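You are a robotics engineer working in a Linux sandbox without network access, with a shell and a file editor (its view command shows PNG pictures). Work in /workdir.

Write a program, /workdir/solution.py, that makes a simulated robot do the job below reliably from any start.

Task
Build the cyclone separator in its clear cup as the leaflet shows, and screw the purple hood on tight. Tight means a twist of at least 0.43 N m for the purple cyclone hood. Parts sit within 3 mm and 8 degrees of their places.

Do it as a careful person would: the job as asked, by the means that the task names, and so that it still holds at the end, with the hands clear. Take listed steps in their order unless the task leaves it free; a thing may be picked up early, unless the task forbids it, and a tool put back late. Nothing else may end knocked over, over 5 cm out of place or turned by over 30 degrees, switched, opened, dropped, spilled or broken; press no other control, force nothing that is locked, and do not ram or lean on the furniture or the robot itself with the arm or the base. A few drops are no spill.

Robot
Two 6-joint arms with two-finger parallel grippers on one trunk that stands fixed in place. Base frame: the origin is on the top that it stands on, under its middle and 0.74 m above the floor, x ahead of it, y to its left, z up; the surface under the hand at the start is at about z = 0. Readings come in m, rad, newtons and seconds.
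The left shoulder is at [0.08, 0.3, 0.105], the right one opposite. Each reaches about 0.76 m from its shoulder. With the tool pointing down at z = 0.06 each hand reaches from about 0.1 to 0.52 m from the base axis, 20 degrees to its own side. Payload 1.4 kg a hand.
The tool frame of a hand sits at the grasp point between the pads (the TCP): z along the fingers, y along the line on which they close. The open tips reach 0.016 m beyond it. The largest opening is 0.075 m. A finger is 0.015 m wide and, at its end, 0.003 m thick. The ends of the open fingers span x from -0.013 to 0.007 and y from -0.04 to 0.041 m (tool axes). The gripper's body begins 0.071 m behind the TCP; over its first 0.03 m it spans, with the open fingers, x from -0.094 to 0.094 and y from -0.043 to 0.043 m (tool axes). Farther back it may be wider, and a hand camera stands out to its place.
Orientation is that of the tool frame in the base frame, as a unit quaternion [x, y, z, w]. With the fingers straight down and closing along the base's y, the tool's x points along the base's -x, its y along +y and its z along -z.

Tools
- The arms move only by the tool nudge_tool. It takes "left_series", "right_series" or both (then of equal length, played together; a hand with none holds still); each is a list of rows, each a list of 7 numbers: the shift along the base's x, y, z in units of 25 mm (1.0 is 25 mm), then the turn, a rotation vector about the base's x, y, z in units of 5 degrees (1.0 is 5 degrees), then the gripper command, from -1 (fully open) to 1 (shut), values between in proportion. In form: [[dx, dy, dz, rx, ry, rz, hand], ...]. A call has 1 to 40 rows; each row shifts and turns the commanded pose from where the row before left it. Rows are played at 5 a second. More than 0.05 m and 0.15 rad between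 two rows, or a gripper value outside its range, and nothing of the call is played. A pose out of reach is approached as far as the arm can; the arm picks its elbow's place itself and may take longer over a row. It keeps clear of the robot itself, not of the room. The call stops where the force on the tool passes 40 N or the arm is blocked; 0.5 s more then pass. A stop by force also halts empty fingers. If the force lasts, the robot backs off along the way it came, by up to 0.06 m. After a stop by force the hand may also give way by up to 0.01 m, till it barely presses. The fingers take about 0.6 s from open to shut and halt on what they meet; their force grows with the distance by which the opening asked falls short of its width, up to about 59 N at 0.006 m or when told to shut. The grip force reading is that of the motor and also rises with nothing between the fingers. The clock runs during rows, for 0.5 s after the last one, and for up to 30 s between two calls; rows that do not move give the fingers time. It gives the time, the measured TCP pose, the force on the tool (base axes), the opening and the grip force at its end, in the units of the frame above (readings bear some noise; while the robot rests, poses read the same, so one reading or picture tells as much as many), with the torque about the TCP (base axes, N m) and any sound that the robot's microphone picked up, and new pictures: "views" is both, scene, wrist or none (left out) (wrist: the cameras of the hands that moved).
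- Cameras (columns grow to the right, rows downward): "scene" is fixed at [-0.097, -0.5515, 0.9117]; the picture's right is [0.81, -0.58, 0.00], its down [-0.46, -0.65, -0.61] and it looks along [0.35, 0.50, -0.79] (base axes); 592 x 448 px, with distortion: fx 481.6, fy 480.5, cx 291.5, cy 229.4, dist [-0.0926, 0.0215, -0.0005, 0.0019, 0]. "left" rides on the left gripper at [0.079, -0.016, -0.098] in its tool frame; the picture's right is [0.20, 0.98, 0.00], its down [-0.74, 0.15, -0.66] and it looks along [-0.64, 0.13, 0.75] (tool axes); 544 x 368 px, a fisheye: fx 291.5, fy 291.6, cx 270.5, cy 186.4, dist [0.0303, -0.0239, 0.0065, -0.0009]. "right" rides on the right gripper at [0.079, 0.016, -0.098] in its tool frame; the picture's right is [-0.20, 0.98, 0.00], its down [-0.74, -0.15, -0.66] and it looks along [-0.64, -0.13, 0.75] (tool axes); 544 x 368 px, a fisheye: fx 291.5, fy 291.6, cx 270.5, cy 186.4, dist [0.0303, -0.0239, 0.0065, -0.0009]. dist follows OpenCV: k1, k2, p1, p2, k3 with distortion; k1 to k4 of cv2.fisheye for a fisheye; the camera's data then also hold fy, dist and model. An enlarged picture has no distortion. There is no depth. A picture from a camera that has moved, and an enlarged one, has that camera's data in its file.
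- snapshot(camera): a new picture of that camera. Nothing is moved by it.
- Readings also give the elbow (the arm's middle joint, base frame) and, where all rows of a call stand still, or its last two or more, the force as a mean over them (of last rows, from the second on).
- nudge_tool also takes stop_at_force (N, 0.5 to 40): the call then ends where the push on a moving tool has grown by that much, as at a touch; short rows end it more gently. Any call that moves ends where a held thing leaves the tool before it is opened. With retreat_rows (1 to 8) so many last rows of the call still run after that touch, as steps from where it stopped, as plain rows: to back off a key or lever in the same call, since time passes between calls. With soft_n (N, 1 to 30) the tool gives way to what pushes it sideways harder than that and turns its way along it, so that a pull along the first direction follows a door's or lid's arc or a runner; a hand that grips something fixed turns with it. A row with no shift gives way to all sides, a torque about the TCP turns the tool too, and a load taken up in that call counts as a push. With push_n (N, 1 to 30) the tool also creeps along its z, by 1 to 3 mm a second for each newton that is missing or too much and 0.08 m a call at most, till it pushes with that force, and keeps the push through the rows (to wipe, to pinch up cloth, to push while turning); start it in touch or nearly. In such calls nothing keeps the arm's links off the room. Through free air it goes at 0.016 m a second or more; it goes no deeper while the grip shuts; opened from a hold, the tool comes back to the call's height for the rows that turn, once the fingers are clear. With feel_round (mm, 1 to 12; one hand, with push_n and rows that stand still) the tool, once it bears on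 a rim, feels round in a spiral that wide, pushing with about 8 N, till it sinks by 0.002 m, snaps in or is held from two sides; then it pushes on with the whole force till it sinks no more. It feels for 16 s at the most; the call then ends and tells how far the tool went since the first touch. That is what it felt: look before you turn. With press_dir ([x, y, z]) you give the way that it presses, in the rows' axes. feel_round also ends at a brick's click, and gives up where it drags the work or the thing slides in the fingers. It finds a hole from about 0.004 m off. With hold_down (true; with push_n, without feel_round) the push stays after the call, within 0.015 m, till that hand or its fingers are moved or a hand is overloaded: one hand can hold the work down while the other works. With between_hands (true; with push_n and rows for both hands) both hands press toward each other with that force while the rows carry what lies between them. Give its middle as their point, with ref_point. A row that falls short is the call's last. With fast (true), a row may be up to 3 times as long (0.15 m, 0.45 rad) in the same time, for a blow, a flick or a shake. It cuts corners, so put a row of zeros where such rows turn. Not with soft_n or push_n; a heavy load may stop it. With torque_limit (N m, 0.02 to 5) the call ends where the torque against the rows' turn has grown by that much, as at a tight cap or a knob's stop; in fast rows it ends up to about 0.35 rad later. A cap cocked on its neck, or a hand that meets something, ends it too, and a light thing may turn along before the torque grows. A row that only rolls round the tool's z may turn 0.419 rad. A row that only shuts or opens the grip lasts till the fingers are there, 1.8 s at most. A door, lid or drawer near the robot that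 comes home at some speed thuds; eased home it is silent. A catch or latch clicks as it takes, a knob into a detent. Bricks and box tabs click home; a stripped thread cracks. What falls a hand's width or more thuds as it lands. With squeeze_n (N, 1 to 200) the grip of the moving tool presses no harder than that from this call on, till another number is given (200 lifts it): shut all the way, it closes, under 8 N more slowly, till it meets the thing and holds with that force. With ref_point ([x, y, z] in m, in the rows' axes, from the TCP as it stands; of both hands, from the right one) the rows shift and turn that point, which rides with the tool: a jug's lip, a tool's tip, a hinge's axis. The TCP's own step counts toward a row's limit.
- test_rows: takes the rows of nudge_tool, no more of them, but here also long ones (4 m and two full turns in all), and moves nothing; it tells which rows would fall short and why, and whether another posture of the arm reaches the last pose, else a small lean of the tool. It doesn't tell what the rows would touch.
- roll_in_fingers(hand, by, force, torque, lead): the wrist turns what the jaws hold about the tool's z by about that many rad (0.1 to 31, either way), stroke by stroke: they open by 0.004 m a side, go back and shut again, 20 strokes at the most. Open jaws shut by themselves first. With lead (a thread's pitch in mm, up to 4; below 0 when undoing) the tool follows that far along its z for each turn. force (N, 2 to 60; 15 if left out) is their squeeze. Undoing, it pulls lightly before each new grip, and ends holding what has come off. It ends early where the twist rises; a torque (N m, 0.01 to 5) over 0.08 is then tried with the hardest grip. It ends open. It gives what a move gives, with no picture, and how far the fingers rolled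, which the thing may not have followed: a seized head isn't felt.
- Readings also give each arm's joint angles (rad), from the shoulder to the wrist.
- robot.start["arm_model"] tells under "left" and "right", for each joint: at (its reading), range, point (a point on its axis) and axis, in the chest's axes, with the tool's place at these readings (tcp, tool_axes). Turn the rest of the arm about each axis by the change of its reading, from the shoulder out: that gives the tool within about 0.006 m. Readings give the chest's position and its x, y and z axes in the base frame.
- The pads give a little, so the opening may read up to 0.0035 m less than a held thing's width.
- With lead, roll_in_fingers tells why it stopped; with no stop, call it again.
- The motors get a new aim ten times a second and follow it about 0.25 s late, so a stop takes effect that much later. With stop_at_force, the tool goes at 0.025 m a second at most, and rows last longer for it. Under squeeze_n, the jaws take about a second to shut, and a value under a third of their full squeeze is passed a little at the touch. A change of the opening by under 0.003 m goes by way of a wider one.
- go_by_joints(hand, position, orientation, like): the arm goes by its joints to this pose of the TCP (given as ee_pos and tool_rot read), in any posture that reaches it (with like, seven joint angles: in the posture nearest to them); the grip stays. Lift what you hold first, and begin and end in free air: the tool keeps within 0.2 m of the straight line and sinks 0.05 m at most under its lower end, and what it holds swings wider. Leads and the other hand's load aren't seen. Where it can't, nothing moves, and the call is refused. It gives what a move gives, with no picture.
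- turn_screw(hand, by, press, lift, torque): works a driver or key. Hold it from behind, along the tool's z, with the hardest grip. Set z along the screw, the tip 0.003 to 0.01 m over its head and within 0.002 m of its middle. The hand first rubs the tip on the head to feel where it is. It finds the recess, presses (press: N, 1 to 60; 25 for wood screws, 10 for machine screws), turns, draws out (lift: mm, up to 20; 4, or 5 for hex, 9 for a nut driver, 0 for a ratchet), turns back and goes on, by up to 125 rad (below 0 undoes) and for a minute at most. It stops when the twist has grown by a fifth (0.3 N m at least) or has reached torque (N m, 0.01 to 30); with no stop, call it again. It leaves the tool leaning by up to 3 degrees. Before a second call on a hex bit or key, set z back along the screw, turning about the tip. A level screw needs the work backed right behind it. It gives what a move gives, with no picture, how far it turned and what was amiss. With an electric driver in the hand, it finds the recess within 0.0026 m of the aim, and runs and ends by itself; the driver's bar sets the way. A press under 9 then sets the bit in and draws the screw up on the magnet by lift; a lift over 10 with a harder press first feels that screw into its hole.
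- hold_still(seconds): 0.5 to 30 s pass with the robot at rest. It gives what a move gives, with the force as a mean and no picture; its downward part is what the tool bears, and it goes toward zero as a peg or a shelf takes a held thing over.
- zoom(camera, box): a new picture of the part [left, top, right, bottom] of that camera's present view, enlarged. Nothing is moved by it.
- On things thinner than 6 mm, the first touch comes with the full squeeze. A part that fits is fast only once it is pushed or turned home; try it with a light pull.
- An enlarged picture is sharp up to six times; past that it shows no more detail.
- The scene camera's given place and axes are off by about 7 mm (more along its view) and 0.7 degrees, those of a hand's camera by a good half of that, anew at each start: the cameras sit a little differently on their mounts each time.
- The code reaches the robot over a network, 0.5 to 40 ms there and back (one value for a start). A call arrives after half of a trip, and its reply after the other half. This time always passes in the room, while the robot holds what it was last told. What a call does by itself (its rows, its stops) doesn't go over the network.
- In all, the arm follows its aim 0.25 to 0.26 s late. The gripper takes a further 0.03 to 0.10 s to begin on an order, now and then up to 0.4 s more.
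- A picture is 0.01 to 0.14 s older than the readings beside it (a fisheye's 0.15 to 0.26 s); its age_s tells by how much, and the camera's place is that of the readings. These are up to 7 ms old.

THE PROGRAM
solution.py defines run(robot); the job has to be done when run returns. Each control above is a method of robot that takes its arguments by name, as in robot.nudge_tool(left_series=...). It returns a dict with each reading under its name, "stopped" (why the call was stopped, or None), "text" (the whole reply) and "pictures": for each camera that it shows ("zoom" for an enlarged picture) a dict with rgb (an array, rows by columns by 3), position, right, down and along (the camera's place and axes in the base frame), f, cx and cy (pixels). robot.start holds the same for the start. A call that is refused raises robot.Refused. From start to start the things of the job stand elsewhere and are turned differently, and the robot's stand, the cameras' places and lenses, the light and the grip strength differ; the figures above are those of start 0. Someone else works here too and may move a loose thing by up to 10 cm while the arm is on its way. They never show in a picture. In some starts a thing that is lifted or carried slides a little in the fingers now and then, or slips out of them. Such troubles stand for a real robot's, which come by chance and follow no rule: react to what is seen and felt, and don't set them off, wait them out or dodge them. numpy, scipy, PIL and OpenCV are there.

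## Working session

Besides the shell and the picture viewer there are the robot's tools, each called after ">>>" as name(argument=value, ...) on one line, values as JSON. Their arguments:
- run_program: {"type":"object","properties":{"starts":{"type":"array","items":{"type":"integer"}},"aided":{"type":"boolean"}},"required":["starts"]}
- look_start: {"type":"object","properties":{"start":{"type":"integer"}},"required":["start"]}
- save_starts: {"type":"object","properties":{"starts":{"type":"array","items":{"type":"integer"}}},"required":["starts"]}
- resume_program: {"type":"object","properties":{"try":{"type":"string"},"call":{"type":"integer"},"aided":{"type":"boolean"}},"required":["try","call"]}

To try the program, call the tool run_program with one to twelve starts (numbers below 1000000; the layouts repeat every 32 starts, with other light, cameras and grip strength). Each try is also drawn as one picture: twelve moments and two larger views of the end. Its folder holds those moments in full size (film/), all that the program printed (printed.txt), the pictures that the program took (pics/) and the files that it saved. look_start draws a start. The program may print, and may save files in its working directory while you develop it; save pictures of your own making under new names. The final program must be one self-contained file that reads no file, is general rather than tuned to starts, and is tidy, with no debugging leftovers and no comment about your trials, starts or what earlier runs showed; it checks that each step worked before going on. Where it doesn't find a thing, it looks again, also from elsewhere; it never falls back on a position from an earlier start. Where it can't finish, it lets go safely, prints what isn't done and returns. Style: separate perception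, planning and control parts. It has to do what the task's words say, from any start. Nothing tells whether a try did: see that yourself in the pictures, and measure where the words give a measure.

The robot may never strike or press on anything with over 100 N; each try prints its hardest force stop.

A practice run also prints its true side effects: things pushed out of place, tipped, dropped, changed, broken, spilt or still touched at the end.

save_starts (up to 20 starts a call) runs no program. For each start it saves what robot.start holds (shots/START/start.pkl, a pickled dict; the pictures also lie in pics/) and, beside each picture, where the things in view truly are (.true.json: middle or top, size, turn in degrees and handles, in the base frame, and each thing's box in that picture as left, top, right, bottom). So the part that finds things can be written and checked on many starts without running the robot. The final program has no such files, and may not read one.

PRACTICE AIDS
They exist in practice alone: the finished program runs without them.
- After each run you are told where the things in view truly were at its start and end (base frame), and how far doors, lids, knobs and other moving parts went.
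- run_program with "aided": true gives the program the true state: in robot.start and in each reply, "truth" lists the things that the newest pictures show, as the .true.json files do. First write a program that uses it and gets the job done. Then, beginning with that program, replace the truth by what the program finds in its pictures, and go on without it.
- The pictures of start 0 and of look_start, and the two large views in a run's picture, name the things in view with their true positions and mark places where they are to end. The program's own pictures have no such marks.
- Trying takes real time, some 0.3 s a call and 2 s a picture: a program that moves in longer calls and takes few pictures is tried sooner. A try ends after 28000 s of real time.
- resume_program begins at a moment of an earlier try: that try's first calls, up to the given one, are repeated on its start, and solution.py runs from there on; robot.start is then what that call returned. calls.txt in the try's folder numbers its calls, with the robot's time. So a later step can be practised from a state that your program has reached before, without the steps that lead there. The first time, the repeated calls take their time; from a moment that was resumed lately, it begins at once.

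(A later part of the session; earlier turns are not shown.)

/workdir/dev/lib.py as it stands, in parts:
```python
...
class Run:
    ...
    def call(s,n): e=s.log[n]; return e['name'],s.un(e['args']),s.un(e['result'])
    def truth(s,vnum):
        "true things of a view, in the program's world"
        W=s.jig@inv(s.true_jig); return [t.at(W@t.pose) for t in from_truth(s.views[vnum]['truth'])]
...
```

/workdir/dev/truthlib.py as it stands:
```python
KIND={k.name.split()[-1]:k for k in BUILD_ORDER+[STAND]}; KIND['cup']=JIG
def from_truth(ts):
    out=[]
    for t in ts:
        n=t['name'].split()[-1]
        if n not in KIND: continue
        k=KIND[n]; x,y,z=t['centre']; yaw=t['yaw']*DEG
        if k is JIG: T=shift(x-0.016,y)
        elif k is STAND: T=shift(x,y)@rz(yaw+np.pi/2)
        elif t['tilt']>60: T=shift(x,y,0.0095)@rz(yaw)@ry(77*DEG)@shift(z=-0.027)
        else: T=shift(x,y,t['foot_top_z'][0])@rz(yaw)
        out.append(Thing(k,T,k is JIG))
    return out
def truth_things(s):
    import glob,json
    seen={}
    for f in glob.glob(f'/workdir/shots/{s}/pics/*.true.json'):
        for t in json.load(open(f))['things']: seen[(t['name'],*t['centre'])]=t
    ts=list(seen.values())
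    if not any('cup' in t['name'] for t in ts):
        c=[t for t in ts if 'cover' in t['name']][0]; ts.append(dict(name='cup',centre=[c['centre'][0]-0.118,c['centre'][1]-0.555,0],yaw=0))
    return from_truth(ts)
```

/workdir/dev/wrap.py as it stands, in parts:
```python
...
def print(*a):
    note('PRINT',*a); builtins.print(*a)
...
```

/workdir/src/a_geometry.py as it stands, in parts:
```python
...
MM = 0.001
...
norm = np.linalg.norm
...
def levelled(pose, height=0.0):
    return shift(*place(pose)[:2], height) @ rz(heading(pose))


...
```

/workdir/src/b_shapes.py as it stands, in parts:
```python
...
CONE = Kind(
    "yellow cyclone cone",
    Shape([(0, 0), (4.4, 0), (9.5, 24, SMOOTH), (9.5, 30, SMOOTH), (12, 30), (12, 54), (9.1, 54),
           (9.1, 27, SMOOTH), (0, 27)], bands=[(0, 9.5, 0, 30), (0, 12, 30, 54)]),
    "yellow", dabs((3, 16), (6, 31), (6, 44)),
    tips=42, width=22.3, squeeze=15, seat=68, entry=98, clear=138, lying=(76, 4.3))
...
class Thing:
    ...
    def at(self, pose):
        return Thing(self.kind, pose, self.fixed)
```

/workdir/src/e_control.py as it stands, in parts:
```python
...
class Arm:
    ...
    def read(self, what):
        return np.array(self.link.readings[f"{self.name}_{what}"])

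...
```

>>> run_program(starts=[96,97,99,100,103,104,105,107,108,110,111,98], aided=true)

```text
start 96: the program ran to its end; ended at 596 s after 543 calls; force stops 0; side effects: none; picture: runs/029_start96/film.png
truly, at the start (base frame, m): grey dust tube middle [0.443, 0.103, 0.034], turned 120.0 degrees; orange dust skirt middle [0.258, 0.349, 0.014], turned 76.0 degrees; mesh shroud middle [0.442, 0.268, 0.025], turned 62.0 degrees; white cone deck middle [0.455, 0.441, 0.01], turned 142.0 degrees; yellow cyclone cone middle [0.076, -0.092, 0.027], turned 170.0 degrees; yellow cyclone cone middle [0.217, 0.243, 0.027], turned 12.0 degrees; yellow cyclone cone middle [0.13, 0.036, 0.027], turned -100.0 degrees; yellow cyclone cone middle [0.346, -0.145, 0.027], turned 173.0 degrees; yellow cyclone cone middle [0.172, -0.335, 0.027], turned -73.0 degrees; yellow cyclone cone middle [0.445, 0.02, 0.027], turned 63.0 degrees; blue vortex disc middle [0.427, -0.1, 0.018], turned -90.0 degrees; small pleated cartridge middle [0.301, -0.335, 0.015], turned 140.0 degrees; purple cyclone hood middle [0.489, -0.269, 0.053], turned -121.0 degrees; cone stand middle [0.282, -0.13, 0.02], turned -90.0 degrees; clear cyclone cup middle [0.308, 0.065, 0.049], turned -90.0 degrees; cyclone leaflet middle [0.636, 0.065, 0.133], turned -90.0 degrees
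truly, at the end (base frame, m): orange dust skirt middle [0.293, 0.064, 0.059], turned 0.0 degrees; yellow cyclone cone middle [0.324, 0.048, 0.095], turned -143.0 degrees; blue vortex disc middle [0.294, 0.065, 0.131], turned -90.0 degrees; small pleated cartridge middle [0.295, 0.065, 0.141], turned -76.0 degrees; purple cyclone hood middle [0.292, 0.065, 0.132], turned -166.0 degrees; bearing block middle [0.247, 0.588, 0.022], turned -90.0 degrees; red comb middle [0.302, 0.62, 0.024], turned -90.0 degrees; comb board middle [0.272, 0.62, 0.011], turned -90.0 degrees; clear turbo brush cover middle [0.426, 0.62, 0.029], turned -90.0 degrees; cone stand middle [0.282, -0.13, 0.02], turned -90.0 degrees
end; to do: 0 real 1887

start 97: the program ran to its end; ended at 597 s after 531 calls; force stops 0; side effects: none; picture: runs/029_start97/film.png
truly, at the start (base frame, m): grey dust tube middle [0.121, 0.157, 0.034], turned 168.0 degrees; orange dust skirt middle [0.305, 0.355, 0.014], turned -91.0 degrees; mesh shroud middle [0.427, 0.204, 0.025], turned 89.0 degrees; white cone deck middle [0.513, 0.387, 0.01], turned -168.0 degrees; yellow cyclone cone middle [0.175, -0.056, 0.027], turned 97.0 degrees; yellow cyclone cone middle [0.143, -0.105, 0.027], turned -144.0 degrees; yellow cyclone cone middle [0.385, -0.05, 0.027], turned -128.0 degrees; yellow cyclone cone middle [0.455, 0.013, 0.027], turned 110.0 degrees; yellow cyclone cone middle [0.224, -0.223, 0.027], turned -16.0 degrees; yellow cyclone cone middle [0.207, -0.099, 0.027], turned -172.0 degrees; blue vortex disc middle [0.41, -0.153, 0.018], turned 11.0 degrees; small pleated cartridge middle [0.354, -0.299, 0.015], turned -63.0 degrees; purple cyclone hood middle [0.578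, -0.291, 0.053], turned -22.0 degrees; cone stand middle [0.282, -0.13, 0.02], turned -90.0 degrees; clear cyclone cup middle [0.308, 0.065, 0.049], turned -90.0 degrees; cyclone leaflet middle [0.636, 0.065, 0.133], turned -90.0 degrees
truly, at the end (base frame, m): orange dust skirt middle [0.292, 0.066, 0.059], turned -154.0 degrees; yellow cyclone cone middle [0.293, 0.101, 0.095], turned 66.0 degrees; blue vortex disc middle [0.292, 0.067, 0.131], turned 30.0 degrees; small pleated cartridge middle [0.292, 0.068, 0.141], turned -1.0 degrees; purple cyclone hood middle [0.292, 0.065, 0.132], turned -30.0 degrees; bearing block middle [0.247, 0.588, 0.022], turned -90.0 degrees; red comb middle [0.302, 0.62, 0.024], turned -90.0 degrees; comb board middle [0.272, 0.62, 0.011], turned -90.0 degrees; bearing block middle [0.247, 0.652, 0.022], turned -90.0 degrees; clear turbo brush cover middle [0.426, 0.62, 0.029], turned -90.0 degrees
The grey dust tube: it is no longer where it was seen.
end; to do: 0 real 1938

start 99: the program ran to its end; ended at 539 s after 533 calls; force stops 0; side effects: none; picture: runs/029_start99/film.png
truly, at the start (base frame, m): grey dust tube middle [0.327, 0.025, 0.034], turned 104.0 degrees; orange dust skirt middle [0.182, 0.111, 0.014], turned -179.0 degrees; mesh shroud middle [0.458, 0.053, 0.025], turned -87.0 degrees; white cone deck middle [0.449, 0.196, 0.01], turned -93.0 degrees; yellow cyclone cone middle [0.468, -0.098, 0.027], turned 21.0 degrees; yellow cyclone cone middle [0.159, -0.08, 0.027], turned 69.0 degrees; yellow cyclone cone middle [0.333, -0.483, 0.027], turned -73.0 degrees; yellow cyclone cone middle [0.441, -0.18, 0.027], turned 83.0 degrees; yellow cyclone cone middle [0.254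, 0.026, 0.027], turned 12.0 degrees; yellow cyclone cone middle [0.39, -0.437, 0.027], turned 19.0 degrees; blue vortex disc middle [0.41, -0.277, 0.018], turned -3.0 degrees; small pleated cartridge middle [0.14, -0.484, 0.015], turned 50.0 degrees; purple cyclone hood middle [0.545, -0.478, 0.053], turned 52.0 degrees; clear turbo brush cover middle [0.426, 0.42, 0.029], turned -90.0 degrees; cone stand middle [0.282, -0.33, 0.02], turned -90.0 degrees; red comb middle [0.302, 0.42, 0.024], turned -90.0 degrees
truly, at the end (base frame, m): grey dust tube middle [0.292, -0.134, 0.048], turned 97.0 degrees; orange dust skirt middle [0.293, -0.133, 0.059], turned 145.0 degrees; mesh shroud middle [0.293, -0.135, 0.084], turned -66.0 degrees; yellow cyclone cone middle [0.264, -0.117, 0.095], turned 106.0 degrees; yellow cyclone cone middle [0.295, -0.1, 0.095], turned 68.0 degrees; yellow cyclone cone middle [0.324, -0.118, 0.095], turned 68.0 degrees; yellow cyclone cone middle [0.324, -0.153, 0.095], turned -11.0 degrees; small pleated cartridge middle [0.295, -0.134, 0.141], turned 175.0 degrees; purple cyclone hood middle [0.292, -0.135, 0.132], turned 23.0 degrees; red comb middle [0.302, 0.42, 0.024], turned -90.0 degrees; comb board middle [0.272, 0.42, 0.011], turned -90.0 degrees; cone stand middle [0.282, -0.33, 0.02], turned -90.0 degrees; clear turbo brush cover middle [0.426, 0.42, 0.029], turned -90.0 degrees; turbo brush shell middle [0.308, 0.645, 0.026], turned -90.0 degrees; clear cyclone cup middle [0.308, -0.135, 0.049], turned -91.0 degrees
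end; to do: 0 real 1829

start 100: the program ran to its end; ended at 567 s after 533 calls; force stops 0; side effects: none; picture: runs/029_start100/film.png
truly, at the start (base frame, m): grey dust tube middle [0.144, 0.154, 0.034], turned 90.0 degrees; orange dust skirt middle [0.248, 0.291, 0.014], turned 44.0 degrees; mesh shroud middle [0.429, 0.132, 0.025], turned -88.0 degrees; white cone deck middle [0.427, 0.344, 0.01], turned -16.0 degrees; yellow cyclone cone middle [0.199, 0.07, 0.027], turned 120.0 degrees; yellow cyclone cone middle [0.167, -0.1, 0.01], turned 14.0 degrees; yellow cyclone cone middle [0.326, 0.098, 0.027], turned 30.0 degrees; yellow cyclone cone middle [0.442, -0.126, 0.027], turned -158.0 degrees; yellow cyclone cone middle [0.189, -0.324, 0.027], turned -157.0 degrees; yellow cyclone cone middle [0.19, -0.06, 0.027], turned -38.0 degrees; blue vortex disc middle [0.422, -0.21, 0.018], turned -93.0 degrees; small pleated cartridge middle [0.374, -0.348, 0.015], turned 90.0 degrees; purple cyclone hood middle [0.537, -0.373, 0.053], turned -136.0 degrees; cone stand middle [0.216, -0.201, 0.02], turned -74.0 degrees; clear turbo brush cover middle [0.426, 0.52, 0.029], turned -90.0 degrees; red comb middle [0.302, 0.52, 0.024], turned -90.0 degrees
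truly, at the end (base frame, m): grey dust tube middle [0.293, -0.034, 0.048], turned 65.0 degrees; orange dust skirt middle [0.292, -0.035, 0.059], turned -23.0 degrees; mesh shroud middle [0.291, -0.034, 0.084], turned -124.0 degrees; yellow cyclone cone middle [0.291, -0.069, 0.095], turned -1.0 degrees; yellow cyclone cone middle [0.321, -0.052, 0.095], turned 7.0 degrees; yellow cyclone cone middle [0.292, 0.001, 0.095], turned -84.0 degrees; yellow cyclone cone middle [0.322, -0.017, 0.095], turned -80.0 degrees; blue vortex disc middle [0.292, -0.035, 0.131], turned -31.0 degrees; small pleated cartridge middle [0.292, -0.035, 0.141], turned 140.0 degrees; purple cyclone hood middle [0.292, -0.034, 0.132], turned -167.0 degrees; cone stand middle [0.216, -0.201, 0.02], turned -74.0 degrees
end; to do: 0 real 1784

start 103: the program ran to its end; ended at 570 s after 584 calls; force stops 0; side effects: none; picture: runs/029_start103/film.png
truly, at the start (base frame, m): grey dust tube middle [0.173, 0.222, 0.034], turned 9.0 degrees; orange dust skirt middle [0.247, 0.406, 0.014], turned -167.0 degrees; mesh shroud middle [0.429, 0.256, 0.025], turned -87.0 degrees; white cone deck middle [0.544, 0.421, 0.01], turned 179.0 degrees; yellow cyclone cone middle [0.495, -0.002, 0.027], turned -2.0 degrees; yellow cyclone cone middle [0.36, -0.13, 0.027], turned 48.0 degrees; yellow cyclone cone middle [0.388, -0.282, 0.027], turned 136.0 degrees; yellow cyclone cone middle [0.166, -0.177, 0.027], turned 0.0 degrees; yellow cyclone cone middle [0.434, 0.0, 0.027], turned -94.0 degrees; yellow cyclone cone middle [0.428, 0.06, 0.027], turned 28.0 degrees; blue vortex disc middle [0.455, -0.102, 0.018], turned -18.0 degrees; small pleated cartridge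 middle [0.297, -0.279, 0.015], turned 149.0 degrees; purple cyclone hood middle [0.49, -0.257, 0.053], turned -95.0 degrees; cone stand middle [0.282, -0.13, 0.02], turned -90.0 degrees; clear cyclone cup middle [0.308, 0.065, 0.049], turned -90.0 degrees; cyclone leaflet middle [0.636, 0.065, 0.133], turned -90.0 degrees
truly, at the end (base frame, m): yellow cyclone cone middle [0.294, 0.1, 0.095], turned 30.0 degrees; blue vortex disc middle [0.293, 0.065, 0.131], turned 30.0 degrees; small pleated cartridge middle [0.294, 0.065, 0.141], turned -154.0 degrees; purple cyclone hood middle [0.292, 0.065, 0.132], turned -115.0 degrees; bearing block middle [0.247, 0.652, 0.022], turned -90.0 degrees; bearing block middle [0.247, 0.588, 0.022], turned -90.0 degrees; cone stand middle [0.282, -0.13, 0.02], turned -90.0 degrees
end; to do: 0 real 1870

start 104: the program ran to its end; ended at 577 s after 517 calls; force stops 0; side effects: none; picture: runs/029_start104/film.png
truly, at the start (base frame, m): grey dust tube middle [0.395, 0.335, 0.034], turned -76.0 degrees; orange dust skirt middle [0.248, 0.264, 0.014], turned 54.0 degrees; mesh shroud middle [0.411, 0.188, 0.025], turned -91.0 degrees; white cone deck middle [0.522, 0.369, 0.01], turned 45.0 degrees; yellow cyclone cone middle [0.217, -0.319, 0.027], turned -135.0 degrees; yellow cyclone cone middle [0.446, -0.037, 0.027], turned 118.0 degrees; yellow cyclone cone middle [0.266, -0.325, 0.027], turned -177.0 degrees; yellow cyclone cone middle [0.247, 0.139, 0.027], turned 141.0 degrees; yellow cyclone cone middle [0.163, -0.185, 0.027], turned -84.0 degrees; yellow cyclone cone middle [0.119, -0.08, 0.027], turned 29.0 degrees; blue vortex disc middle [0.452, -0.147, 0.018], turned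 -103.0 degrees; small pleated cartridge middle [0.127, -0.003, 0.015], turned -98.0 degrees; purple cyclone hood middle [0.458, -0.324, 0.053], turned 116.0 degrees; cone stand middle [0.282, -0.18, 0.02], turned -90.0 degrees; clear turbo brush cover middle [0.426, 0.57, 0.029], turned -90.0 degrees; bearing block middle [0.247, 0.538, 0.022], turned -90.0 degrees
truly, at the end (base frame, m): grey dust tube middle [0.293, 0.015, 0.048], turned -130.0 degrees; orange dust skirt middle [0.294, 0.015, 0.059], turned -13.0 degrees; mesh shroud middle [0.293, 0.015, 0.084], turned -128.0 degrees; yellow cyclone cone middle [0.263, -0.002, 0.095], turned -60.0 degrees; yellow cyclone cone middle [0.324, 0.032, 0.095], turned 134.0 degrees; yellow cyclone cone middle [0.264, 0.033, 0.095], turned 151.0 degrees; yellow cyclone cone middle [0.294, 0.05, 0.095], turned -26.0 degrees; yellow cyclone cone middle [0.323, -0.003, 0.095], turned 84.0 degrees; blue vortex disc middle [0.294, 0.015, 0.131], turned -92.0 degrees; small pleated cartridge middle [0.295, 0.014, 0.141], turned -77.0 degrees; purple cyclone hood middle [0.292, 0.015, 0.132], turned 70.0 degrees; bearing block middle [0.247, 0.538, 0.022], turned -90.0 degrees; red comb middle [0.302, 0.57, 0.024], turned -90.0 degrees; bearing block middle [0.247, 0.602, 0.022], turned -90.0 degrees; comb board middle [0.272, 0.57, 0.011], turned -90.0 degrees; clear turbo brush cover middle [0.426, 0.57, 0.029], turned -90.0 degrees
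end; to do: 0 real 2184

start 105: the program ran to its end; ended at 667 s after 721 calls; force stops 0; side effects: none; picture: runs/029_start105/film.png
truly, at the start (base frame, m): grey dust tube middle [0.385, -0.108, 0.034], turned 92.0 degrees; orange dust skirt middle [0.192, 0.265, 0.014], turned -68.0 degrees; mesh shroud middle [0.368, 0.081, 0.025], turned -141.0 degrees; white cone deck middle [0.37, 0.27, 0.01], turned -105.0 degrees; yellow cyclone cone middle [0.086, -0.421, 0.027], turned -63.0 degrees; yellow cyclone cone middle [0.093, -0.088, 0.027], turned 128.0 degrees; yellow cyclone cone middle [0.26, -0.437, 0.027], turned -42.0 degrees; yellow cyclone cone middle [0.168, -0.451, 0.027], turned -90.0 degrees; yellow cyclone cone middle [0.117, -0.027, 0.027], turned 86.0 degrees; yellow cyclone cone middle [0.426, -0.305, 0.027], turned 148.0 degrees; blue vortex disc middle [0.394, -0.219, 0.018], turned -6.0 degrees; small pleated cartridge middle [0.019, -0.157, 0.015], turned 22.0 degrees; purple cyclone hood middle [0.44, -0.426, 0.053], turned -28.0 degrees; cone stand middle [0.232, -0.28, 0.02], turned -90.0 degrees; clear turbo brush cover middle [0.376, 0.47, 0.029], turned -90.0 degrees; red comb middle [0.252, 0.47, 0.024], turned -90.0 degrees
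truly, at the end (base frame, m): grey dust tube middle [0.241, -0.085, 0.048], turned 112.0 degrees; orange dust skirt middle [0.241, -0.084, 0.059], turned -169.0 degrees; mesh shroud middle [0.242, -0.085, 0.084], turned -168.0 degrees; white cone deck middle [0.242, -0.086, 0.102], turned -152.0 degrees; yellow cyclone cone middle [0.273, -0.069, 0.095], turned 12.0 degrees; yellow cyclone cone middle [0.243, -0.051, 0.095], turned 159.0 degrees; yellow cyclone cone middle [0.211, -0.102, 0.095], turned 20.0 degrees; yellow cyclone cone middle [0.212, -0.068, 0.095], turned 109.0 degrees; yellow cyclone cone middle [0.272, -0.104, 0.095], turned 139.0 degrees; small pleated cartridge middle [0.243, -0.086, 0.141], turned -78.0 degrees; purple cyclone hood middle [0.242, -0.085, 0.132], turned -48.0 degrees; red comb middle [0.252, 0.47, 0.024], turned -90.0 degrees; bearing block middle [0.197, 0.502, 0.022], turned -90.0 degrees; bearing block middle [0.197, 0.438, 0.022], turned -90.0 degrees; comb board middle [0.222, 0.47, 0.011], turned -90.0 degrees; clear turbo brush cover middle [0.376, 0.47, 0.029], turned -90.0 degrees
The yellow cyclone cone: the right arm cannot get there.
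The yellow cyclone cone: the right arm cannot get there.
The yellow cyclone cone: the right arm cannot get there.
The yellow cyclone cone: the right arm cannot get there.
The yellow cyclone cone: the right arm cannot get there.
The small pleated cartridge: the right arm was stopped: stopped in row 10 (right hand): the arm was blocked (arm near the robot's body); the commanded pose is now the measured one.
The small pleated cartridge: no free way was found for the left arm.
The small pleated cartridge: the right arm cannot get there.
end; to do: 0 real 1977

start 107: the program ran to its end; ended at 551 s after 540 calls; force stops 0; side effects: none; picture: runs/029_start107/film.png
truly, at the start (base frame, m): grey dust tube middle [0.138, 0.133, 0.034], turned 11.0 degrees; orange dust skirt middle [0.244, 0.271, 0.014], turned -66.0 degrees; mesh shroud middle [0.389, 0.173, 0.025], turned -93.0 degrees; white cone deck middle [0.458, 0.308, 0.01], turned -86.0 degrees; yellow cyclone cone middle [0.127, -0.028, 0.027], turned 144.0 degrees; yellow cyclone cone middle [0.215, 0.122, 0.027], turned 79.0 degrees; yellow cyclone cone middle [0.381, -0.389, 0.027], turned 129.0 degrees; yellow cyclone cone middle [0.447, -0.174, 0.027], turned -16.0 degrees; yellow cyclone cone middle [0.371, -0.164, 0.027], turned 137.0 degrees; yellow cyclone cone middle [0.428, -0.119, 0.027], turned 74.0 degrees; blue vortex disc middle [0.461, -0.024, 0.018], turned 161.0 degrees; small pleated cartridge middle [0.175, -0.18, 0.015], turned -63.0 degrees; purple cyclone hood middle [0.545, -0.369, 0.053], turned -118.0 degrees; cone stand middle [0.282, -0.23, 0.02], turned -90.0 degrees; clear turbo brush cover middle [0.426, 0.52, 0.029], turned -90.0 degrees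; red comb middle [0.302, 0.52, 0.024], turned -90.0 degrees
truly, at the end (base frame, m): grey dust tube middle [0.293, -0.035, 0.048], turned -14.0 degrees; orange dust skirt middle [0.293, -0.036, 0.059], turned -146.0 degrees; mesh shroud middle [0.293, -0.035, 0.084], turned -125.0 degrees; white cone deck middle [0.293, -0.035, 0.102], turned -150.0 degrees; yellow cyclone cone middle [0.263, -0.018, 0.095], turned 118.0 degrees; yellow cyclone cone middle [0.293, -0.071, 0.095], turned -148.0 degrees; yellow cyclone cone middle [0.323, -0.018, 0.095], turned -38.0 degrees; yellow cyclone cone middle [0.263, -0.053, 0.095], turned 147.0 degrees; yellow cyclone cone middle [0.293, -0.001, 0.095], turned 153.0 degrees; blue vortex disc middle [0.294, -0.036, 0.131], turned 150.0 degrees; small pleated cartridge middle [0.294, -0.036, 0.141], turned -28.0 degrees; purple cyclone hood middle [0.292, -0.034, 0.132], turned -111.0 degrees; cone stand middle [0.282, -0.23, 0.02], turned -90.0 degrees
end; to do: 0 real 1583

start 108: the program ran to its end; ended at 561 s after 568 calls; force stops 0; side effects: none; picture: runs/029_start108/film.png
truly, at the start (base frame, m): grey dust tube middle [0.474, -0.184, 0.034], turned 171.0 degrees; orange dust skirt middle [0.244, 0.003, 0.014], turned -26.0 degrees; mesh shroud middle [0.422, -0.061, 0.025], turned -84.0 degrees; white cone deck middle [0.517, 0.125, 0.01], turned 144.0 degrees; yellow cyclone cone middle [0.5, -0.253, 0.027], turned -47.0 degrees; yellow cyclone cone middle [0.166, -0.485, 0.027], turned 33.0 degrees; yellow cyclone cone middle [0.181, -0.402, 0.027], turned -168.0 degrees; yellow cyclone cone middle [0.378, -0.52, 0.027], turned -162.0 degrees; yellow cyclone cone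 middle [0.12, -0.618, 0.027], turned -102.0 degrees; blue vortex disc middle [0.402, -0.382, 0.018], turned -95.0 degrees; small pleated cartridge middle [0.303, -0.611, 0.015], turned 146.0 degrees; purple cyclone hood middle [0.509, -0.574, 0.053], turned 15.0 degrees; clear turbo brush cover middle [0.426, 0.32, 0.029], turned -90.0 degrees; red comb middle [0.302, 0.32, 0.024], turned -90.0 degrees; clear cyclone cup middle [0.308, -0.235, 0.049], turned -90.0 degrees; comb board middle [0.272, 0.32, 0.011], turned -90.0 degrees
truly, at the end (base frame, m): white cone deck middle [0.293, -0.234, 0.102], turned 89.0 degrees; yellow cyclone cone middle [0.264, -0.216, 0.095], turned -109.0 degrees; blue vortex disc middle [0.294, -0.234, 0.131], turned -91.0 degrees; small pleated cartridge middle [0.295, -0.234, 0.141], turned -152.0 degrees; purple cyclone hood middle [0.292, -0.235, 0.132], turned -75.0 degrees; turbo brush shell middle [0.308, 0.545, 0.026], turned -90.0 degrees; bearing block middle [0.247, 0.352, 0.022], turned -90.0 degrees; red comb middle [0.302, 0.32, 0.024], turned -90.0 degrees; comb board middle [0.272, 0.32, 0.011], turned -90.0 degrees; bearing block middle [0.247, 0.288, 0.022], turned -90.0 degrees; clear turbo brush cover middle [0.426, 0.32, 0.029], turned -90.0 degrees
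The orange dust skirt: it is no longer where it was seen.
The purple cyclone hood: the right arm fell short.
end; to do: 0 real 2029

start 110: the program ran to its end; ended at 568 s after 590 calls; force stops 0; side effects: none; picture: runs/029_start110/film.png
truly, at the start (base frame, m): grey dust tube middle [0.187, 0.11, 0.034], turned 94.0 degrees; orange dust skirt middle [0.338, 0.443, 0.014], turned 129.0 degrees; mesh shroud middle [0.427, 0.258, 0.025], turned 104.0 degrees; white cone deck middle [0.555, 0.44, 0.01], turned 18.0 degrees; yellow cyclone cone middle [0.368, -0.221, 0.027], turned 9.0 degrees; yellow cyclone cone middle [0.105, 0.124, 0.027], turned 149.0 degrees; yellow cyclone cone middle [0.157, -0.223, 0.027], turned 94.0 degrees; yellow cyclone cone middle [0.494, 0.076, 0.027], turned 58.0 degrees; yellow cyclone cone middle [0.426, 0.045, 0.027], turned -25.0 degrees; yellow cyclone cone middle [0.107, -0.074, 0.027], turned 107.0 degrees; blue vortex disc middle [0.441, -0.078, 0.018], turned -72.0 degrees; small pleated cartridge middle [0.36, -0.317, 0.015], turned 35.0 degrees; purple cyclone hood middle [0.519, -0.263, 0.053], turned -142.0 degrees; cone stand middle [0.282, -0.13, 0.02], turned -90.0 degrees; clear cyclone cup middle [0.308, 0.065, 0.049], turned -90.0 degrees; cyclone leaflet middle [0.636, 0.065, 0.133], turned -90.0 degrees
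truly, at the end (base frame, m): orange dust skirt middle [0.292, 0.065, 0.059], turned 56.0 degrees; yellow cyclone cone middle [0.264, 0.084, 0.095], turned 39.0 degrees; blue vortex disc middle [0.293, 0.065, 0.131], turned -32.0 degrees; small pleated cartridge middle [0.294, 0.065, 0.141], turned 89.0 degrees; purple cyclone hood middle [0.292, 0.065, 0.132], turned -169.0 degrees; bearing block middle [0.247, 0.588, 0.022], turned -90.0 degrees; red comb middle [0.302, 0.62, 0.024], turned -90.0 degrees; comb board middle [0.272, 0.62, 0.011], turned -90.0 degrees; bearing block middle [0.247, 0.652, 0.022], turned -90.0 degrees; clear turbo brush cover middle [0.426, 0.62, 0.029], turned -90.0 degrees
end; to do: 0 real 1992

start 111: the program ran to its end; ended at 594 s after 578 calls; force stops 0; side effects: none; picture: runs/029_start111/film.png
truly, at the start (base frame, m): grey dust tube middle [0.153, -0.015, 0.034], turned -88.0 degrees; orange dust skirt middle [0.257, 0.131, 0.014], turned 107.0 degrees; mesh shroud middle [0.436, 0.132, 0.025], turned 83.0 degrees; white cone deck middle [0.486, 0.289, 0.01], turned -50.0 degrees; yellow cyclone cone middle [0.176, -0.091, 0.027], turned 17.0 degrees; yellow cyclone cone middle [0.187, -0.353, 0.027], turned 153.0 degrees; yellow cyclone cone middle [0.215, -0.478, 0.027], turned 23.0 degrees; yellow cyclone cone middle [0.375, -0.186, 0.027], turned 31.0 degrees; yellow cyclone cone middle [0.122, -0.102, 0.027], turned 62.0 degrees; yellow cyclone cone middle [0.313, -0.48, 0.027], turned -100.0 degrees; blue vortex disc middle [0.463, -0.134, 0.018], turned -87.0 degrees; small pleated cartridge middle [0.159, -0.244, 0.015], turned -164.0 degrees; purple cyclone hood middle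 [0.436, -0.299, 0.053], turned 98.0 degrees; cone stand middle [0.282, -0.28, 0.02], turned -90.0 degrees; clear turbo brush cover middle [0.426, 0.47, 0.029], turned -90.0 degrees; red comb middle [0.302, 0.47, 0.024], turned -90.0 degrees
truly, at the end (base frame, m): orange dust skirt middle [0.292, -0.085, 0.059], turned 91.0 degrees; mesh shroud middle [0.293, -0.085, 0.084], turned 46.0 degrees; blue vortex disc middle [0.292, -0.085, 0.131], turned -90.0 degrees; small pleated cartridge middle [0.292, -0.086, 0.141], turned -98.0 degrees; purple cyclone hood middle [0.292, -0.085, 0.132], turned 40.0 degrees; cone stand middle [0.282, -0.28, 0.02], turned -90.0 degrees
The small pleated cartridge: the right arm was stopped: stopped in row 9 (right hand): the arm was blocked (arm near the robot's body); the commanded pose is now the measured one.
The small pleated cartridge: the left arm cannot get there.
The small pleated cartridge: the right arm was stopped: stopped in row 9 (right hand): the held thing left the tool; the commanded pose is now the measured one.
end; to do: 0 real 1770

start 98: the program ran to its end; ended at 953 s after 753 calls; force stops 0; side effects: none; picture: runs/029_start98/film.png
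truly, at the start (base frame, m): grey dust tube middle [0.133, 0.027, 0.034], turned 92.0 degrees; orange dust skirt middle [0.24, 0.099, 0.014], turned -98.0 degrees; mesh shroud middle [0.427, 0.089, 0.025], turned -82.0 degrees; white cone deck middle [0.522, 0.261, 0.01], turned -39.0 degrees; yellow cyclone cone middle [0.285, -0.187, 0.027], turned 34.0 degrees; yellow cyclone cone middle [0.459, -0.015, 0.027], turned -103.0 degrees; yellow cyclone cone middle [0.475, -0.088, 0.027], turned 109.0 degrees; yellow cyclone cone middle [0.165, -0.13, 0.027], turned 50.0 degrees; yellow cyclone cone middle [0.203, -0.2, 0.027], turned -154.0 degrees; yellow cyclone cone middle [0.134, -0.247, 0.027], turned -110.0 degrees; blue vortex disc middle [0.419, -0.262, 0.018], turned -92.0 degrees; small pleated cartridge middle [0.251, -0.46, 0.015], turned 22.0 degrees; purple cyclone hood middle [0.438, -0.408, 0.053], turned 90.0 degrees; cone stand middle [0.282, -0.28, 0.02], turned -90.0 degrees; clear turbo brush cover middle [0.426, 0.47, 0.029], turned -90.0 degrees; red comb middle [0.302, 0.47, 0.024], turned -90.0 degrees
truly, at the end (base frame, m): grey dust tube middle [0.293, -0.085, 0.048], turned 61.0 degrees; orange dust skirt middle [0.293, -0.086, 0.059], turned -125.0 degrees; mesh shroud middle [0.293, -0.084, 0.084], turned -105.0 degrees; white cone deck middle [0.292, -0.084, 0.102], turned -71.0 degrees; yellow cyclone cone middle [0.235, -0.318, 0.05], turned -110.0 degrees; yellow cyclone cone middle [0.285, -0.097, 0.118], turned 42.0 degrees; yellow cyclone cone middle [0.269, -0.111, 0.095], turned 139.0 degrees; yellow cyclone cone middle [0.315, -0.058, 0.095], turned 12.0 degrees; yellow cyclone cone middle [0.327, -0.091, 0.095],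 turned -143.0 degrees; yellow cyclone cone middle [0.252, -0.09, 0.11], turned -26.0 degrees; blue vortex disc middle [0.419, -0.262, 0.018], turned -92.0 degrees; small pleated cartridge middle [0.251, -0.46, 0.015], turned 22.0 degrees; purple cyclone hood middle [0.438, -0.408, 0.053], turned 90.0 degrees; cone stand middle [0.282, -0.28, 0.02], turned -90.0 degrees
The yellow cyclone cone: the right arm was stopped: stopped in row 19 (right hand): the arm was blocked (arm near the robot's body); the commanded pose is now the measured one.
The yellow cyclone cone: it does not sit right.
The yellow cyclone cone: it has been moved.
The yellow cyclone cone: it does not go in.
The yellow cyclone cone: it has been moved.
The yellow cyclone cone: the fingers closed to 26 mm.
The yellow cyclone cone: the right arm was stopped: stopped in row 5 (right hand): the held thing left the tool; the commanded pose is now the measured one.
The yellow cyclone cone: it is no longer where it was seen.
The yellow cyclone cone: it is no longer where it was seen.
The yellow cyclone cone: it is no longer where it was seen.
The yellow cyclone cone: it is no longer where it was seen.
The yellow cyclone cone: it is no longer where it was seen.
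Stopped: the yellow cyclone cone could not be put in its place. Not done: yellow cyclone cone, blue vortex disc, small pleated cartridge, purple cyclone hood; the hood is not screwed tight.
end; to do: 5 real 1888
```

```bash
cd /workdir; cat dev/final.py; python3 dev/final.py 29; cat dev/digest.py; cat notes.sh; ls runs/029_start98
```

```text
"""last true places of the built-in parts relative to the cup axis (mm)"""
import sys,glob,pickle,numpy as np
def load(n):
    out=[]
    with open(n,'rb') as f:
        while True:
            try: out.append(pickle.load(f))
            except Exception: return out
Z=dict(tube=48,skirt=59,shroud=84,deck=102,cone=95,disc=131,cartridge=141,hood=132)
for d in [d for n in sys.argv[1:] for d in sorted(glob.glob('/workdir/runs/%03d_start%s'%(int(n.split('.')[0]),n.split('.')[1] if '.' in n else '*')))]:
    V=load(d+'/views.pkl'); cup=next(t for v in V for t in v['truth'] if t['name'].endswith('cup')); ax=np.array(cup['centre'][:2])-(0.016,0)
    last={}; cones=[]
    for v in V:
        c=[t for t in v['truth'] if t['name'].endswith('cone') and np.hypot(*(np.array(t['centre'][:2])-ax))<0.05]
        if len(c)>=len(cones): cones=c
        for t in v['truth']: last[t['name'].split()[-1]]=t
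    s=d.split('/')[-1]
    for k in Z:
        if k in last and k!='cone':
            p=np.array(last[k]['centre'])*1000; e=np.r_[p[:2]-ax*1000,p[2]-Z[k]]
            s+=' %s(%s%s)'%(k[:4],','.join('%.0f'%x for x in e),' t%s'%last[k]['tilt'] if last[k]['tilt']>1 else '')
    s+=' cones r '+' '.join('%.0f'%(np.hypot(*(np.array(t['centre'][:2])-ax))*1000) for t in cones)
    print(s.replace('-0,','0,').replace('-0)','0)'))
029_start100 tube(0,0,0) skir(0,0,0) shro(-1,1,0) deck(-2,1,0) disc(-1,0,0) cart(-1,0,0) hood(0,0,6) cones r 36 35 34 36 34 36
029_start103 tube(0,-1,0) skir(1,-1,0) shro(1,0,0) deck(1,-1,0) disc(1,0,0) cart(1,0,0) hood(0,0,6) cones r 34 35 36 37 36 33
029_start104 tube(1,0,0) skir(1,-1,0) shro(0,-1,0) deck(1,0,0) disc(2,-1,0) cart(2,-1,0) hood(0,0,6) cones r 34 36 35 34 35 36
029_start105 tube(-1,0,0) skir(-1,0,0) shro(0,-1,0) deck(0,-1,0) disc(1,-1,0) cart(1,-1,0) hood(0,0,6) cones r 35 34 36 36 34 36
029_start107 tube(0,-1,0) skir(0,-2,0) shro(0,-1,0) deck(0,-2,0) disc(1,-2,0) cart(0,-2,0) hood(0,0,6) cones r 36 34 37 34 36 33
029_start108 tube(1,0,0) skir(1,0,0) shro(1,0,0) deck(0,1,0) disc(1,1,0) cart(2,1,0) hood(0,0,6) cones r 35 35 34 34 36 36
029_start110 tube(-1,0,0) skir(0,0,0) shro(1,0,0) deck(1,0,0) disc(1,1,0) cart(2,1,0) hood(0,0,6) cones r 33 37 35 36 34 35
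029_start111 tube(0,0,0) skir(0,-1,0) shro(0,0,0) deck(0,0,0) disc(0,-1,0) cart(0,-1,0) hood(0,0,6) cones r 34 34 35 36 34 36
029_start96 tube(1,0,0) skir(0,-1,0) shro(1,0,0) deck(2,1,0) disc(3,1,0) cart(3,0,0) hood(0,0,6) cones r 36 35 36 33 34 37
029_start97 tube(0,0,0) skir(1,0,0) shro(1,0,0) deck(1,1,0) disc(1,2,0) cart(1,2,0) hood(0,0,6) cones r 36 34 36 34 36 34
029_start98 tube(1,0,0) skir(1,-1,0) shro(1,1,0) deck(0,1,0) disc(127,-177,-113) cart(-41,-375,-126) hood(146,-323,-79) cones r 34 34 35 36 36 34
029_start99 tube(0,1,0) skir(1,2,0) shro(1,0,0) deck(2,0,0) disc(3,0,0) cart(3,1,0) hood(0,0,6) cones r 33 33 35 36 36 38
"""one-screen summary of dev runs"""
import sys,glob,re
for d in [d for n in sys.argv[1:] for d in sorted(glob.glob('/workdir/runs/%03d_start%s'%(int(n.split('.')[0]),n.split('.')[1] if '.' in n else '*')))]:
    L=open(d+'/notes.txt').read().split('\n'); print('#####',d.split('/')[-1])
    cur=''; 
    for l in L:
        t=l.split(); 
        if len(t)<2 or 'head pan' in l: continue
        s=None
        if '== calibrate' in l: s='cal resid '+l.split('resid')[1]
        elif '== survey' in l: s=' '.join(t[:1]+t[2:])
        elif l.startswith('         ') and 'err' in l:
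            e=[abs(float(x)) for x in re.search(r'err\[(.*?)\]',l).group(1).split()]
            if max(e)>8: s=l.strip()
        elif 'choose_move' in l: m=re.search(r'(\w+) (left|right) cost (\S+) pitch (\S+) final (\w)',l); print(cur) if cur else 0; cur='%s %s %s c%s p%s%s'%(t[0],m.group(1),m.group(2)[0],m.group(3),m.group(4),'' if m.group(5)=='T' else ' STOPOVER')
        elif re.search('measure_(loose|held|seated|assembly)',l):
            m=re.search(r'#(\d+) measure_(\w).* sup (\S+)',l); e=re.search(r'err\[(.*?)\]',l); mv=re.search(r'move[ds] \[(.*?)\]',l)
            mv=[float(x) for x in mv.group(1).split()]; big=max(map(abs,mv[:3]))
            cur+=' |%s%s'%(m.group(2),m.group(3)[1:4])
            em=max(abs(float(x)) for x in e.group(1).split()) if e else 0
            if float(m.group(3))<0.52 and m.group(2)!='a' or em>3.5 or big>(6 if m.group(2)=='l' else 3): cur+='(#%s mv%s err%s)'%(m.group(1),mv,'['+e.group(1)+']' if e else '')
            if m.group(2)=='s': tr=re.search(r'true\[(.*?)\]',l); cur+=' '+(tr.group(1) if tr else '')
        elif '== lower' in l: cur+=' |%s z%s'%(t[-3][0],t[-1])
        elif re.search('PRINT|>>|END|LEFT',l): s=l.strip()[:220]
        elif 'test_rows' in l: cur+='^'
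        if s:
            if cur: print(cur); cur=''
            print(s)
    mz=[re.search(r'Mz (\S+)',l).group(1) for l in L if 'v0.20T' in l]; print('Mz',len(mz),' '.join(mz[-8:]))
#!/bin/bash
# notes.sh RUN.START from to : all note lines between two sim times
f=$(ls -d /workdir/runs/$(printf %03d ${1%.*})_start${1#*.})/notes.txt
awk -v a=$2 -v b=$3 '$1+0>=a && $1+0<=b' $f | grep -v "head pan" | sed 's/measure_//; s/ [0-9.]*s / /; s/ real / r/' | tr -s ' ' | cut -c1-${4:-170}
calls.txt
dbg
film
film.png
log.pkl
moves.pkl
notes.txt
pics
printed.txt
solution.py
views.pkl
```

```bash
cd /workdir; cat > dev/bias.py <<'E'
"""where the final offsets come from, along the tool's outward direction / across it (mm)"""
exec(open('/workdir/dev/lib.py').read())
from collections import defaultdict
S=defaultdict(list)
for d in [d for n in sys.argv[1:] for d in sorted(glob.glob('/workdir/runs/%03d_start*'%int(n)))]:
    R=Run('%d.%s'%(int(d.split('/')[-1][:3]),d.split('start')[-1])); L=R.log
    for i,e in enumerate(L):
        if e['name']!='measure_seated' or [x['name'] for x in L[i-3:i]]!=['measure_held','measure_assembly','measure_assembly']: continue
        (_,ah,rh),(_,a1,r1),(_,a2,r2),(_,as_,rs)=[R.call(j) for j in range(i-3,i+1)]
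        k=ah[1].kind
        if k is CONE: continue
        def tr(v,near):
            c=[t for t in R.truth(v.num) if t.kind is k]; return c[0] if c else None
        th,ts=tr(ah[0],0),tr(as_[0][0],0)
        if not th or not ts: continue
        tool=ah[3]; u=-tool[:3,0]*(1,1,0); u/=norm(u); B=np.array([u,np.cross((0,0,1),u)])*1000
        seat=Thing(k,levelled(R.jig,k.seat*MM))
        eh=B@(ah[1].at(rh.pose).middle-th.middle); ea=B@(seat.at(r1.motion@seat.pose).middle-seat.middle)
        final=B@(ts.middle-seat.middle); seen=B@(as_[1].at(rs.pose).middle-seat.at(r2.motion@seat.pose).middle)
        S[k.name.split()[-1]].append(np.r_[eh,ea,ea-eh,final,seen,final-(ea-eh),seen-final])
print('%-10s'%'',*['%-19s'%x for x in ('held err','target err','aim err','final','seen final','final-aim','seen-final')])
for k,v in S.items():
    v=np.array(v); print('%-7s %2d'%(k[:7],len(v)),*['%4.1f±%.1f %4.1f±%.1f |'%(v[:,j].mean(),v[:,j].std(),v[:,j+1].mean(),v[:,j+1].std()) for j in range(0,14,2)])
E
python3 dev/bias.py 26 29; python3 dev/digest.py 29.98 | tail -32 | cut -c1-260
```

```text
           held err            target err          aim err             final               seen final          final-aim           seen-final         
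tube    18 -0.1±0.7 -0.3±0.8 | -0.4±0.5 -0.2±0.5 | -0.2±0.5  0.1±0.6 |  0.0±0.6 -0.1±0.7 | -0.1±0.5 -0.1±0.4 |  0.3±0.5 -0.2±0.7 | -0.2±0.6  0.0±0.5 |
skirt   18 -0.2±0.5 -0.2±0.4 | -0.2±0.3 -0.1±0.5 |  0.0±0.3  0.1±0.3 |  0.6±0.6 -0.0±0.5 |  0.7±0.6  0.1±0.5 |  0.6±0.7 -0.1±0.6 |  0.1±0.3  0.1±0.2 |
shroud  18  0.2±0.5  0.1±0.6 | -0.1±0.3 -0.0±0.4 | -0.3±0.3 -0.1±0.4 |  0.4±0.5 -0.0±0.5 | -0.0±0.5 -0.1±0.5 |  0.7±0.6  0.1±0.7 | -0.4±0.7 -0.0±0.4 |
deck    18 -0.1±0.4  0.3±0.6 |  0.1±0.6  0.3±0.8 |  0.3±0.6 -0.0±0.6 |  0.4±0.8 -0.0±1.1 |  0.3±0.5 -0.1±0.5 |  0.2±0.7 -0.0±0.8 | -0.1±0.5 -0.1±0.7 |
disc    17 -0.1±0.5 -0.3±0.6 |  0.3±0.6 -0.8±0.8 |  0.4±0.6 -0.4±0.8 |  0.9±0.9 -0.9±1.0 |  0.3±0.5 -0.4±0.5 |  0.5±0.6 -0.4±0.4 | -0.6±0.6  0.5±0.7 |
cartrid 17  0.2±0.3 -0.2±0.6 |  0.9±0.9 -0.7±1.1 |  0.7±0.8 -0.5±1.1 |  1.3±1.2 -0.7±1.2 |  0.6±0.4 -0.1±0.4 |  0.6±0.7 -0.2±0.6 | -0.7±1.0  0.6±1.1 |
hood    17  0.2±0.5 -0.2±0.8 |  0.0±0.1 -0.1±0.3 | -0.2±0.5  0.1±0.8 | -0.1±0.1  0.1±0.1 | -0.1±0.5  0.0±0.6 |  0.1±0.4 -0.0±0.8 |  0.0±0.5 -0.1±0.6 |
869.6   >> ['stops so far: 1']
 |l.09(#330 mv[6.2, -6.0, 2.0, -0.3, -1.6, 0.0] err[179.2 -90.4 -66.0])
872.8   >> ['stops so far: 1']
874.2   >> ['stops so far: 1']
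874.2 PRINT The yellow cyclone cone: it is no longer where it was seen.
874.9   >> ['stops so far: 1']
876.1   >> ['stops so far: 1']
878.0   >> ['stops so far: 1']
878.0 #338 has_left v258 0.0s yellow cyclone cone LEFT
885.2   >> ['stops so far: 1']
890.6   >> ['stops so far: 1']
894.2   >> ['stops so far: 1']
900.1   >> ['stops so far: 1']
908.6   >> ['stops so far: 1']
912.3   >> ['stops so far: 1']
917.9   >> ['stops so far: 1']
925.5   >> ['stops so far: 1']
925.5 CONE r c9.5 p50
934.0   >> ['stops so far: 1']
938.1   >> ['stops so far: 1']
 |l.19(#348 mv[18.5, 4.1, -0.5, 1.4, 0.0, -0.0] err[193.5 -83.3 -68.6])
943.9   >> ['stops so far: 1']
945.3   >> ['stops so far: 1']
945.3 PRINT The yellow cyclone cone: it is no longer where it was seen.
946.1   >> ['stops so far: 1']
947.2   >> ['stops so far: 1']
949.1   >> ['stops so far: 1']
949.1 PRINT Stopped: the yellow cyclone cone could not be put in its place. Not done: yellow cyclone cone, blue vortex disc, small pleated cartridge, purple cyclone hood; the hood is not screwed tight.
952.7   >> ['stops so far: 1']
952.7 END real 1888
952.7 END maxrss MB 282 cpu 125
Mz 0 
```

```bash
cd /workdir; sed -i "s/if len(t)<2 or 'head pan' in l: continue/if len(t)<2 or 'head pan' in l or \"['stops so far\" in l: continue/" dev/digest.py; sed -i 's/grep -v "head pan"/grep -v "head pan\\|\\[.stops so far"/' notes.sh; python3 dev/digest.py 29.98 | sed -n '8,48p' | cut -c1-330; cat show.py
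```

```text
161.8 DECK l c0.9 p20 |l.80 |h.75 |h.73 |a.62 |T z-0.6 |a.57 |s.82 292 -85 102
189.4 CONE r c0.4 p20 |l.73 |h.64 |h.63 |a.66 |T z-1.0 |a.63 |s.82 322 -68 95
226.1 CONE l c1.9 p25 |l.68 |h.64 |h.65 |a.66 |T z-1.5 |a.63 |s.81 321 -102 95
265.2 CONE r c0.6 p20 |l.72 |h.63 |h.63 |a.68 |T z-0.4 |a.66 |s.79 262 -102 95
299.4 CONE r c1.7 p15 |l.74 |h.62 |h.61 |a.59 |T z0.0 |a.58 |s.80 292 -50 95
324.7 CONE r c8.6 p-5
330.3 PRINT The yellow cyclone cone: the right arm was stopped: stopped in row 19 (right hand): the arm was blocked (arm near the robot's body); the commanded pose is now the measured one.
333.7 CONE l c9.7 p55 |l.76 |h.81 |h.73 |a.63 |T z-0.3 |a.56 |s.68(#195 mv[-10.0, 5.7, 1.0, 0.4, 2.0, 0.0] err[-10.4 8.2 3.0]) 264 -69 95
370.8 PRINT The yellow cyclone cone: it does not sit right.
375.2 CONE l c7.9 p30 |l.62(#202 mv[11.8, -8.4, -0.8, -0.4, -2.3, -0.0] err[-0.4 -0.4 0.2])
379.9 PRINT The yellow cyclone cone: it has been moved.
383.9 CONE r c11.3 p30 |l.65 |h.61 |h.58 |a.56 |F z28.9 |h.63 |a.56 |F z28.4 |h.64 |a.57 |F z28.7 |h.55 |a.57 |F z28.8 |h.64 |a.57 |F z30.2 |h.62 |a.57 |F z29.3
460.4 PRINT The yellow cyclone cone: it does not go in.
 |h.19(#225 mv[-8.9, 1.2, -1.0, -0.7, 3.8, 0.0] err[12.1 -10.3 -12.3]) |T z-2.7 |s.23(#226 mv[2.8, -4.7, 0.3, -6.8, -7.1, 0.0] err[21.1 -14.4 -13.1]) 235 -318 50
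533.7 CONE r c14.5 p30 |l.66(#240 mv[9.4, 12.6, -0.7, -0.3, 0.4, -0.0] err[0.3 0.3 -0.5])
546.2 PRINT The yellow cyclone cone: it has been moved.
550.8 CONE r c15.3 p30 |l.65
559.1 PRINT The yellow cyclone cone: the fingers closed to 26 mm.
562.8 CONE r c14.0 p50 |l.73 |h.74(#258 mv[3.4, 1.5, 1.3, -5.0, 7.2, 0.4] err[0.8 -0.9 1.2]) |h.70 |a.50 |F z28.1 |h.67(#261 mv[-2.2, -6.5, 1.4, -7.8, 2.3, 0.0] err[-1.1 -2.0 0.6]) |a.50 |F z30.4 |h.72(#263 mv[-0.2, -5.1, 0.2, -8.4, 0.1, 0.1] err[-1.6 -0.5 0.6]) |a.63 |F z29.6 |h.71 |a.53
611.7 PRINT The yellow cyclone cone: the right arm was stopped: stopped in row 5 (right hand): the held thing left the tool; the commanded pose is now the measured one.
615.0 #271 has_left v194 0.0s yellow cyclone cone LEFT
^^^
643.0 CONE r c7.7 p-5 |l.03(#277 mv[1.7, -8.6, -0.2, -0.0, -0.1, 0.0] err[14.4 -77.0 -22.9])
663.8 PRINT The yellow cyclone cone: it is no longer where it was seen.
667.8 #285 has_left v207 0.0s yellow cyclone cone LEFT
713.4 CONE r c8.0 p35 |l.10(#295 mv[3.7, 9.8, 6.5, 0.4, -0.6, 0.0] err[172.8 -71.7 -61.5])
732.3 PRINT The yellow cyclone cone: it is no longer where it was seen.
^
786.3 CONE r c8.5 p30 |l.12(#312 mv[3.4, -4.7, 7.9, -0.7, 1.3, 0.0] err[175.4 -90.9 -60.2])
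804.4 PRINT The yellow cyclone cone: it is no longer where it was seen.
808.2 #320 has_left v241 0.0s yellow cyclone cone LEFT
855.7 CONE r c8.3 p30 |l.09(#330 mv[6.2, -6.0, 2.0, -0.3, -1.6, 0.0] err[179.2 -90.4 -66.0])
874.2 PRINT The yellow cyclone cone: it is no longer where it was seen.
878.0 #338 has_left v258 0.0s yellow cyclone cone LEFT
925.5 CONE r c9.5 p50 |l.19(#348 mv[18.5, 4.1, -0.5, 1.4, 0.0, -0.0] err[193.5 -83.3 -68.6])
945.3 PRINT The yellow cyclone cone: it is no longer where it was seen.
949.1 PRINT Stopped: the yellow cyclone cone could not be put in its place. Not done: yellow cyclone cone, blue vortex disc, small pleated cartridge, purple cyclone hood; the hood is not screwed tight.
952.7 END real 1888
952.7 END maxrss MB 282 cpu 125
Mz 0 
import sys
exec(open('/workdir/dev/lib.py').read())
R=Run(sys.argv[1]); cols=int(sys.argv[2]); sc=float(sys.argv[3]); ims=[]
for a in sys.argv[4:]:
    if a[0]=='v': ims.append(label(draw(R.view(int(a[1:])),[],scale=sc),a))
    elif a[0]=='r': ims.append(label(draw(R.view(int(a[1:])),[],scale=sc,mask=False),a))
    elif a[0]=='a': ims.append(R.picture(int(a[1:]),sc,True))
    else: ims.append(R.picture(int(a),sc))
tile(ims,cols)
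```

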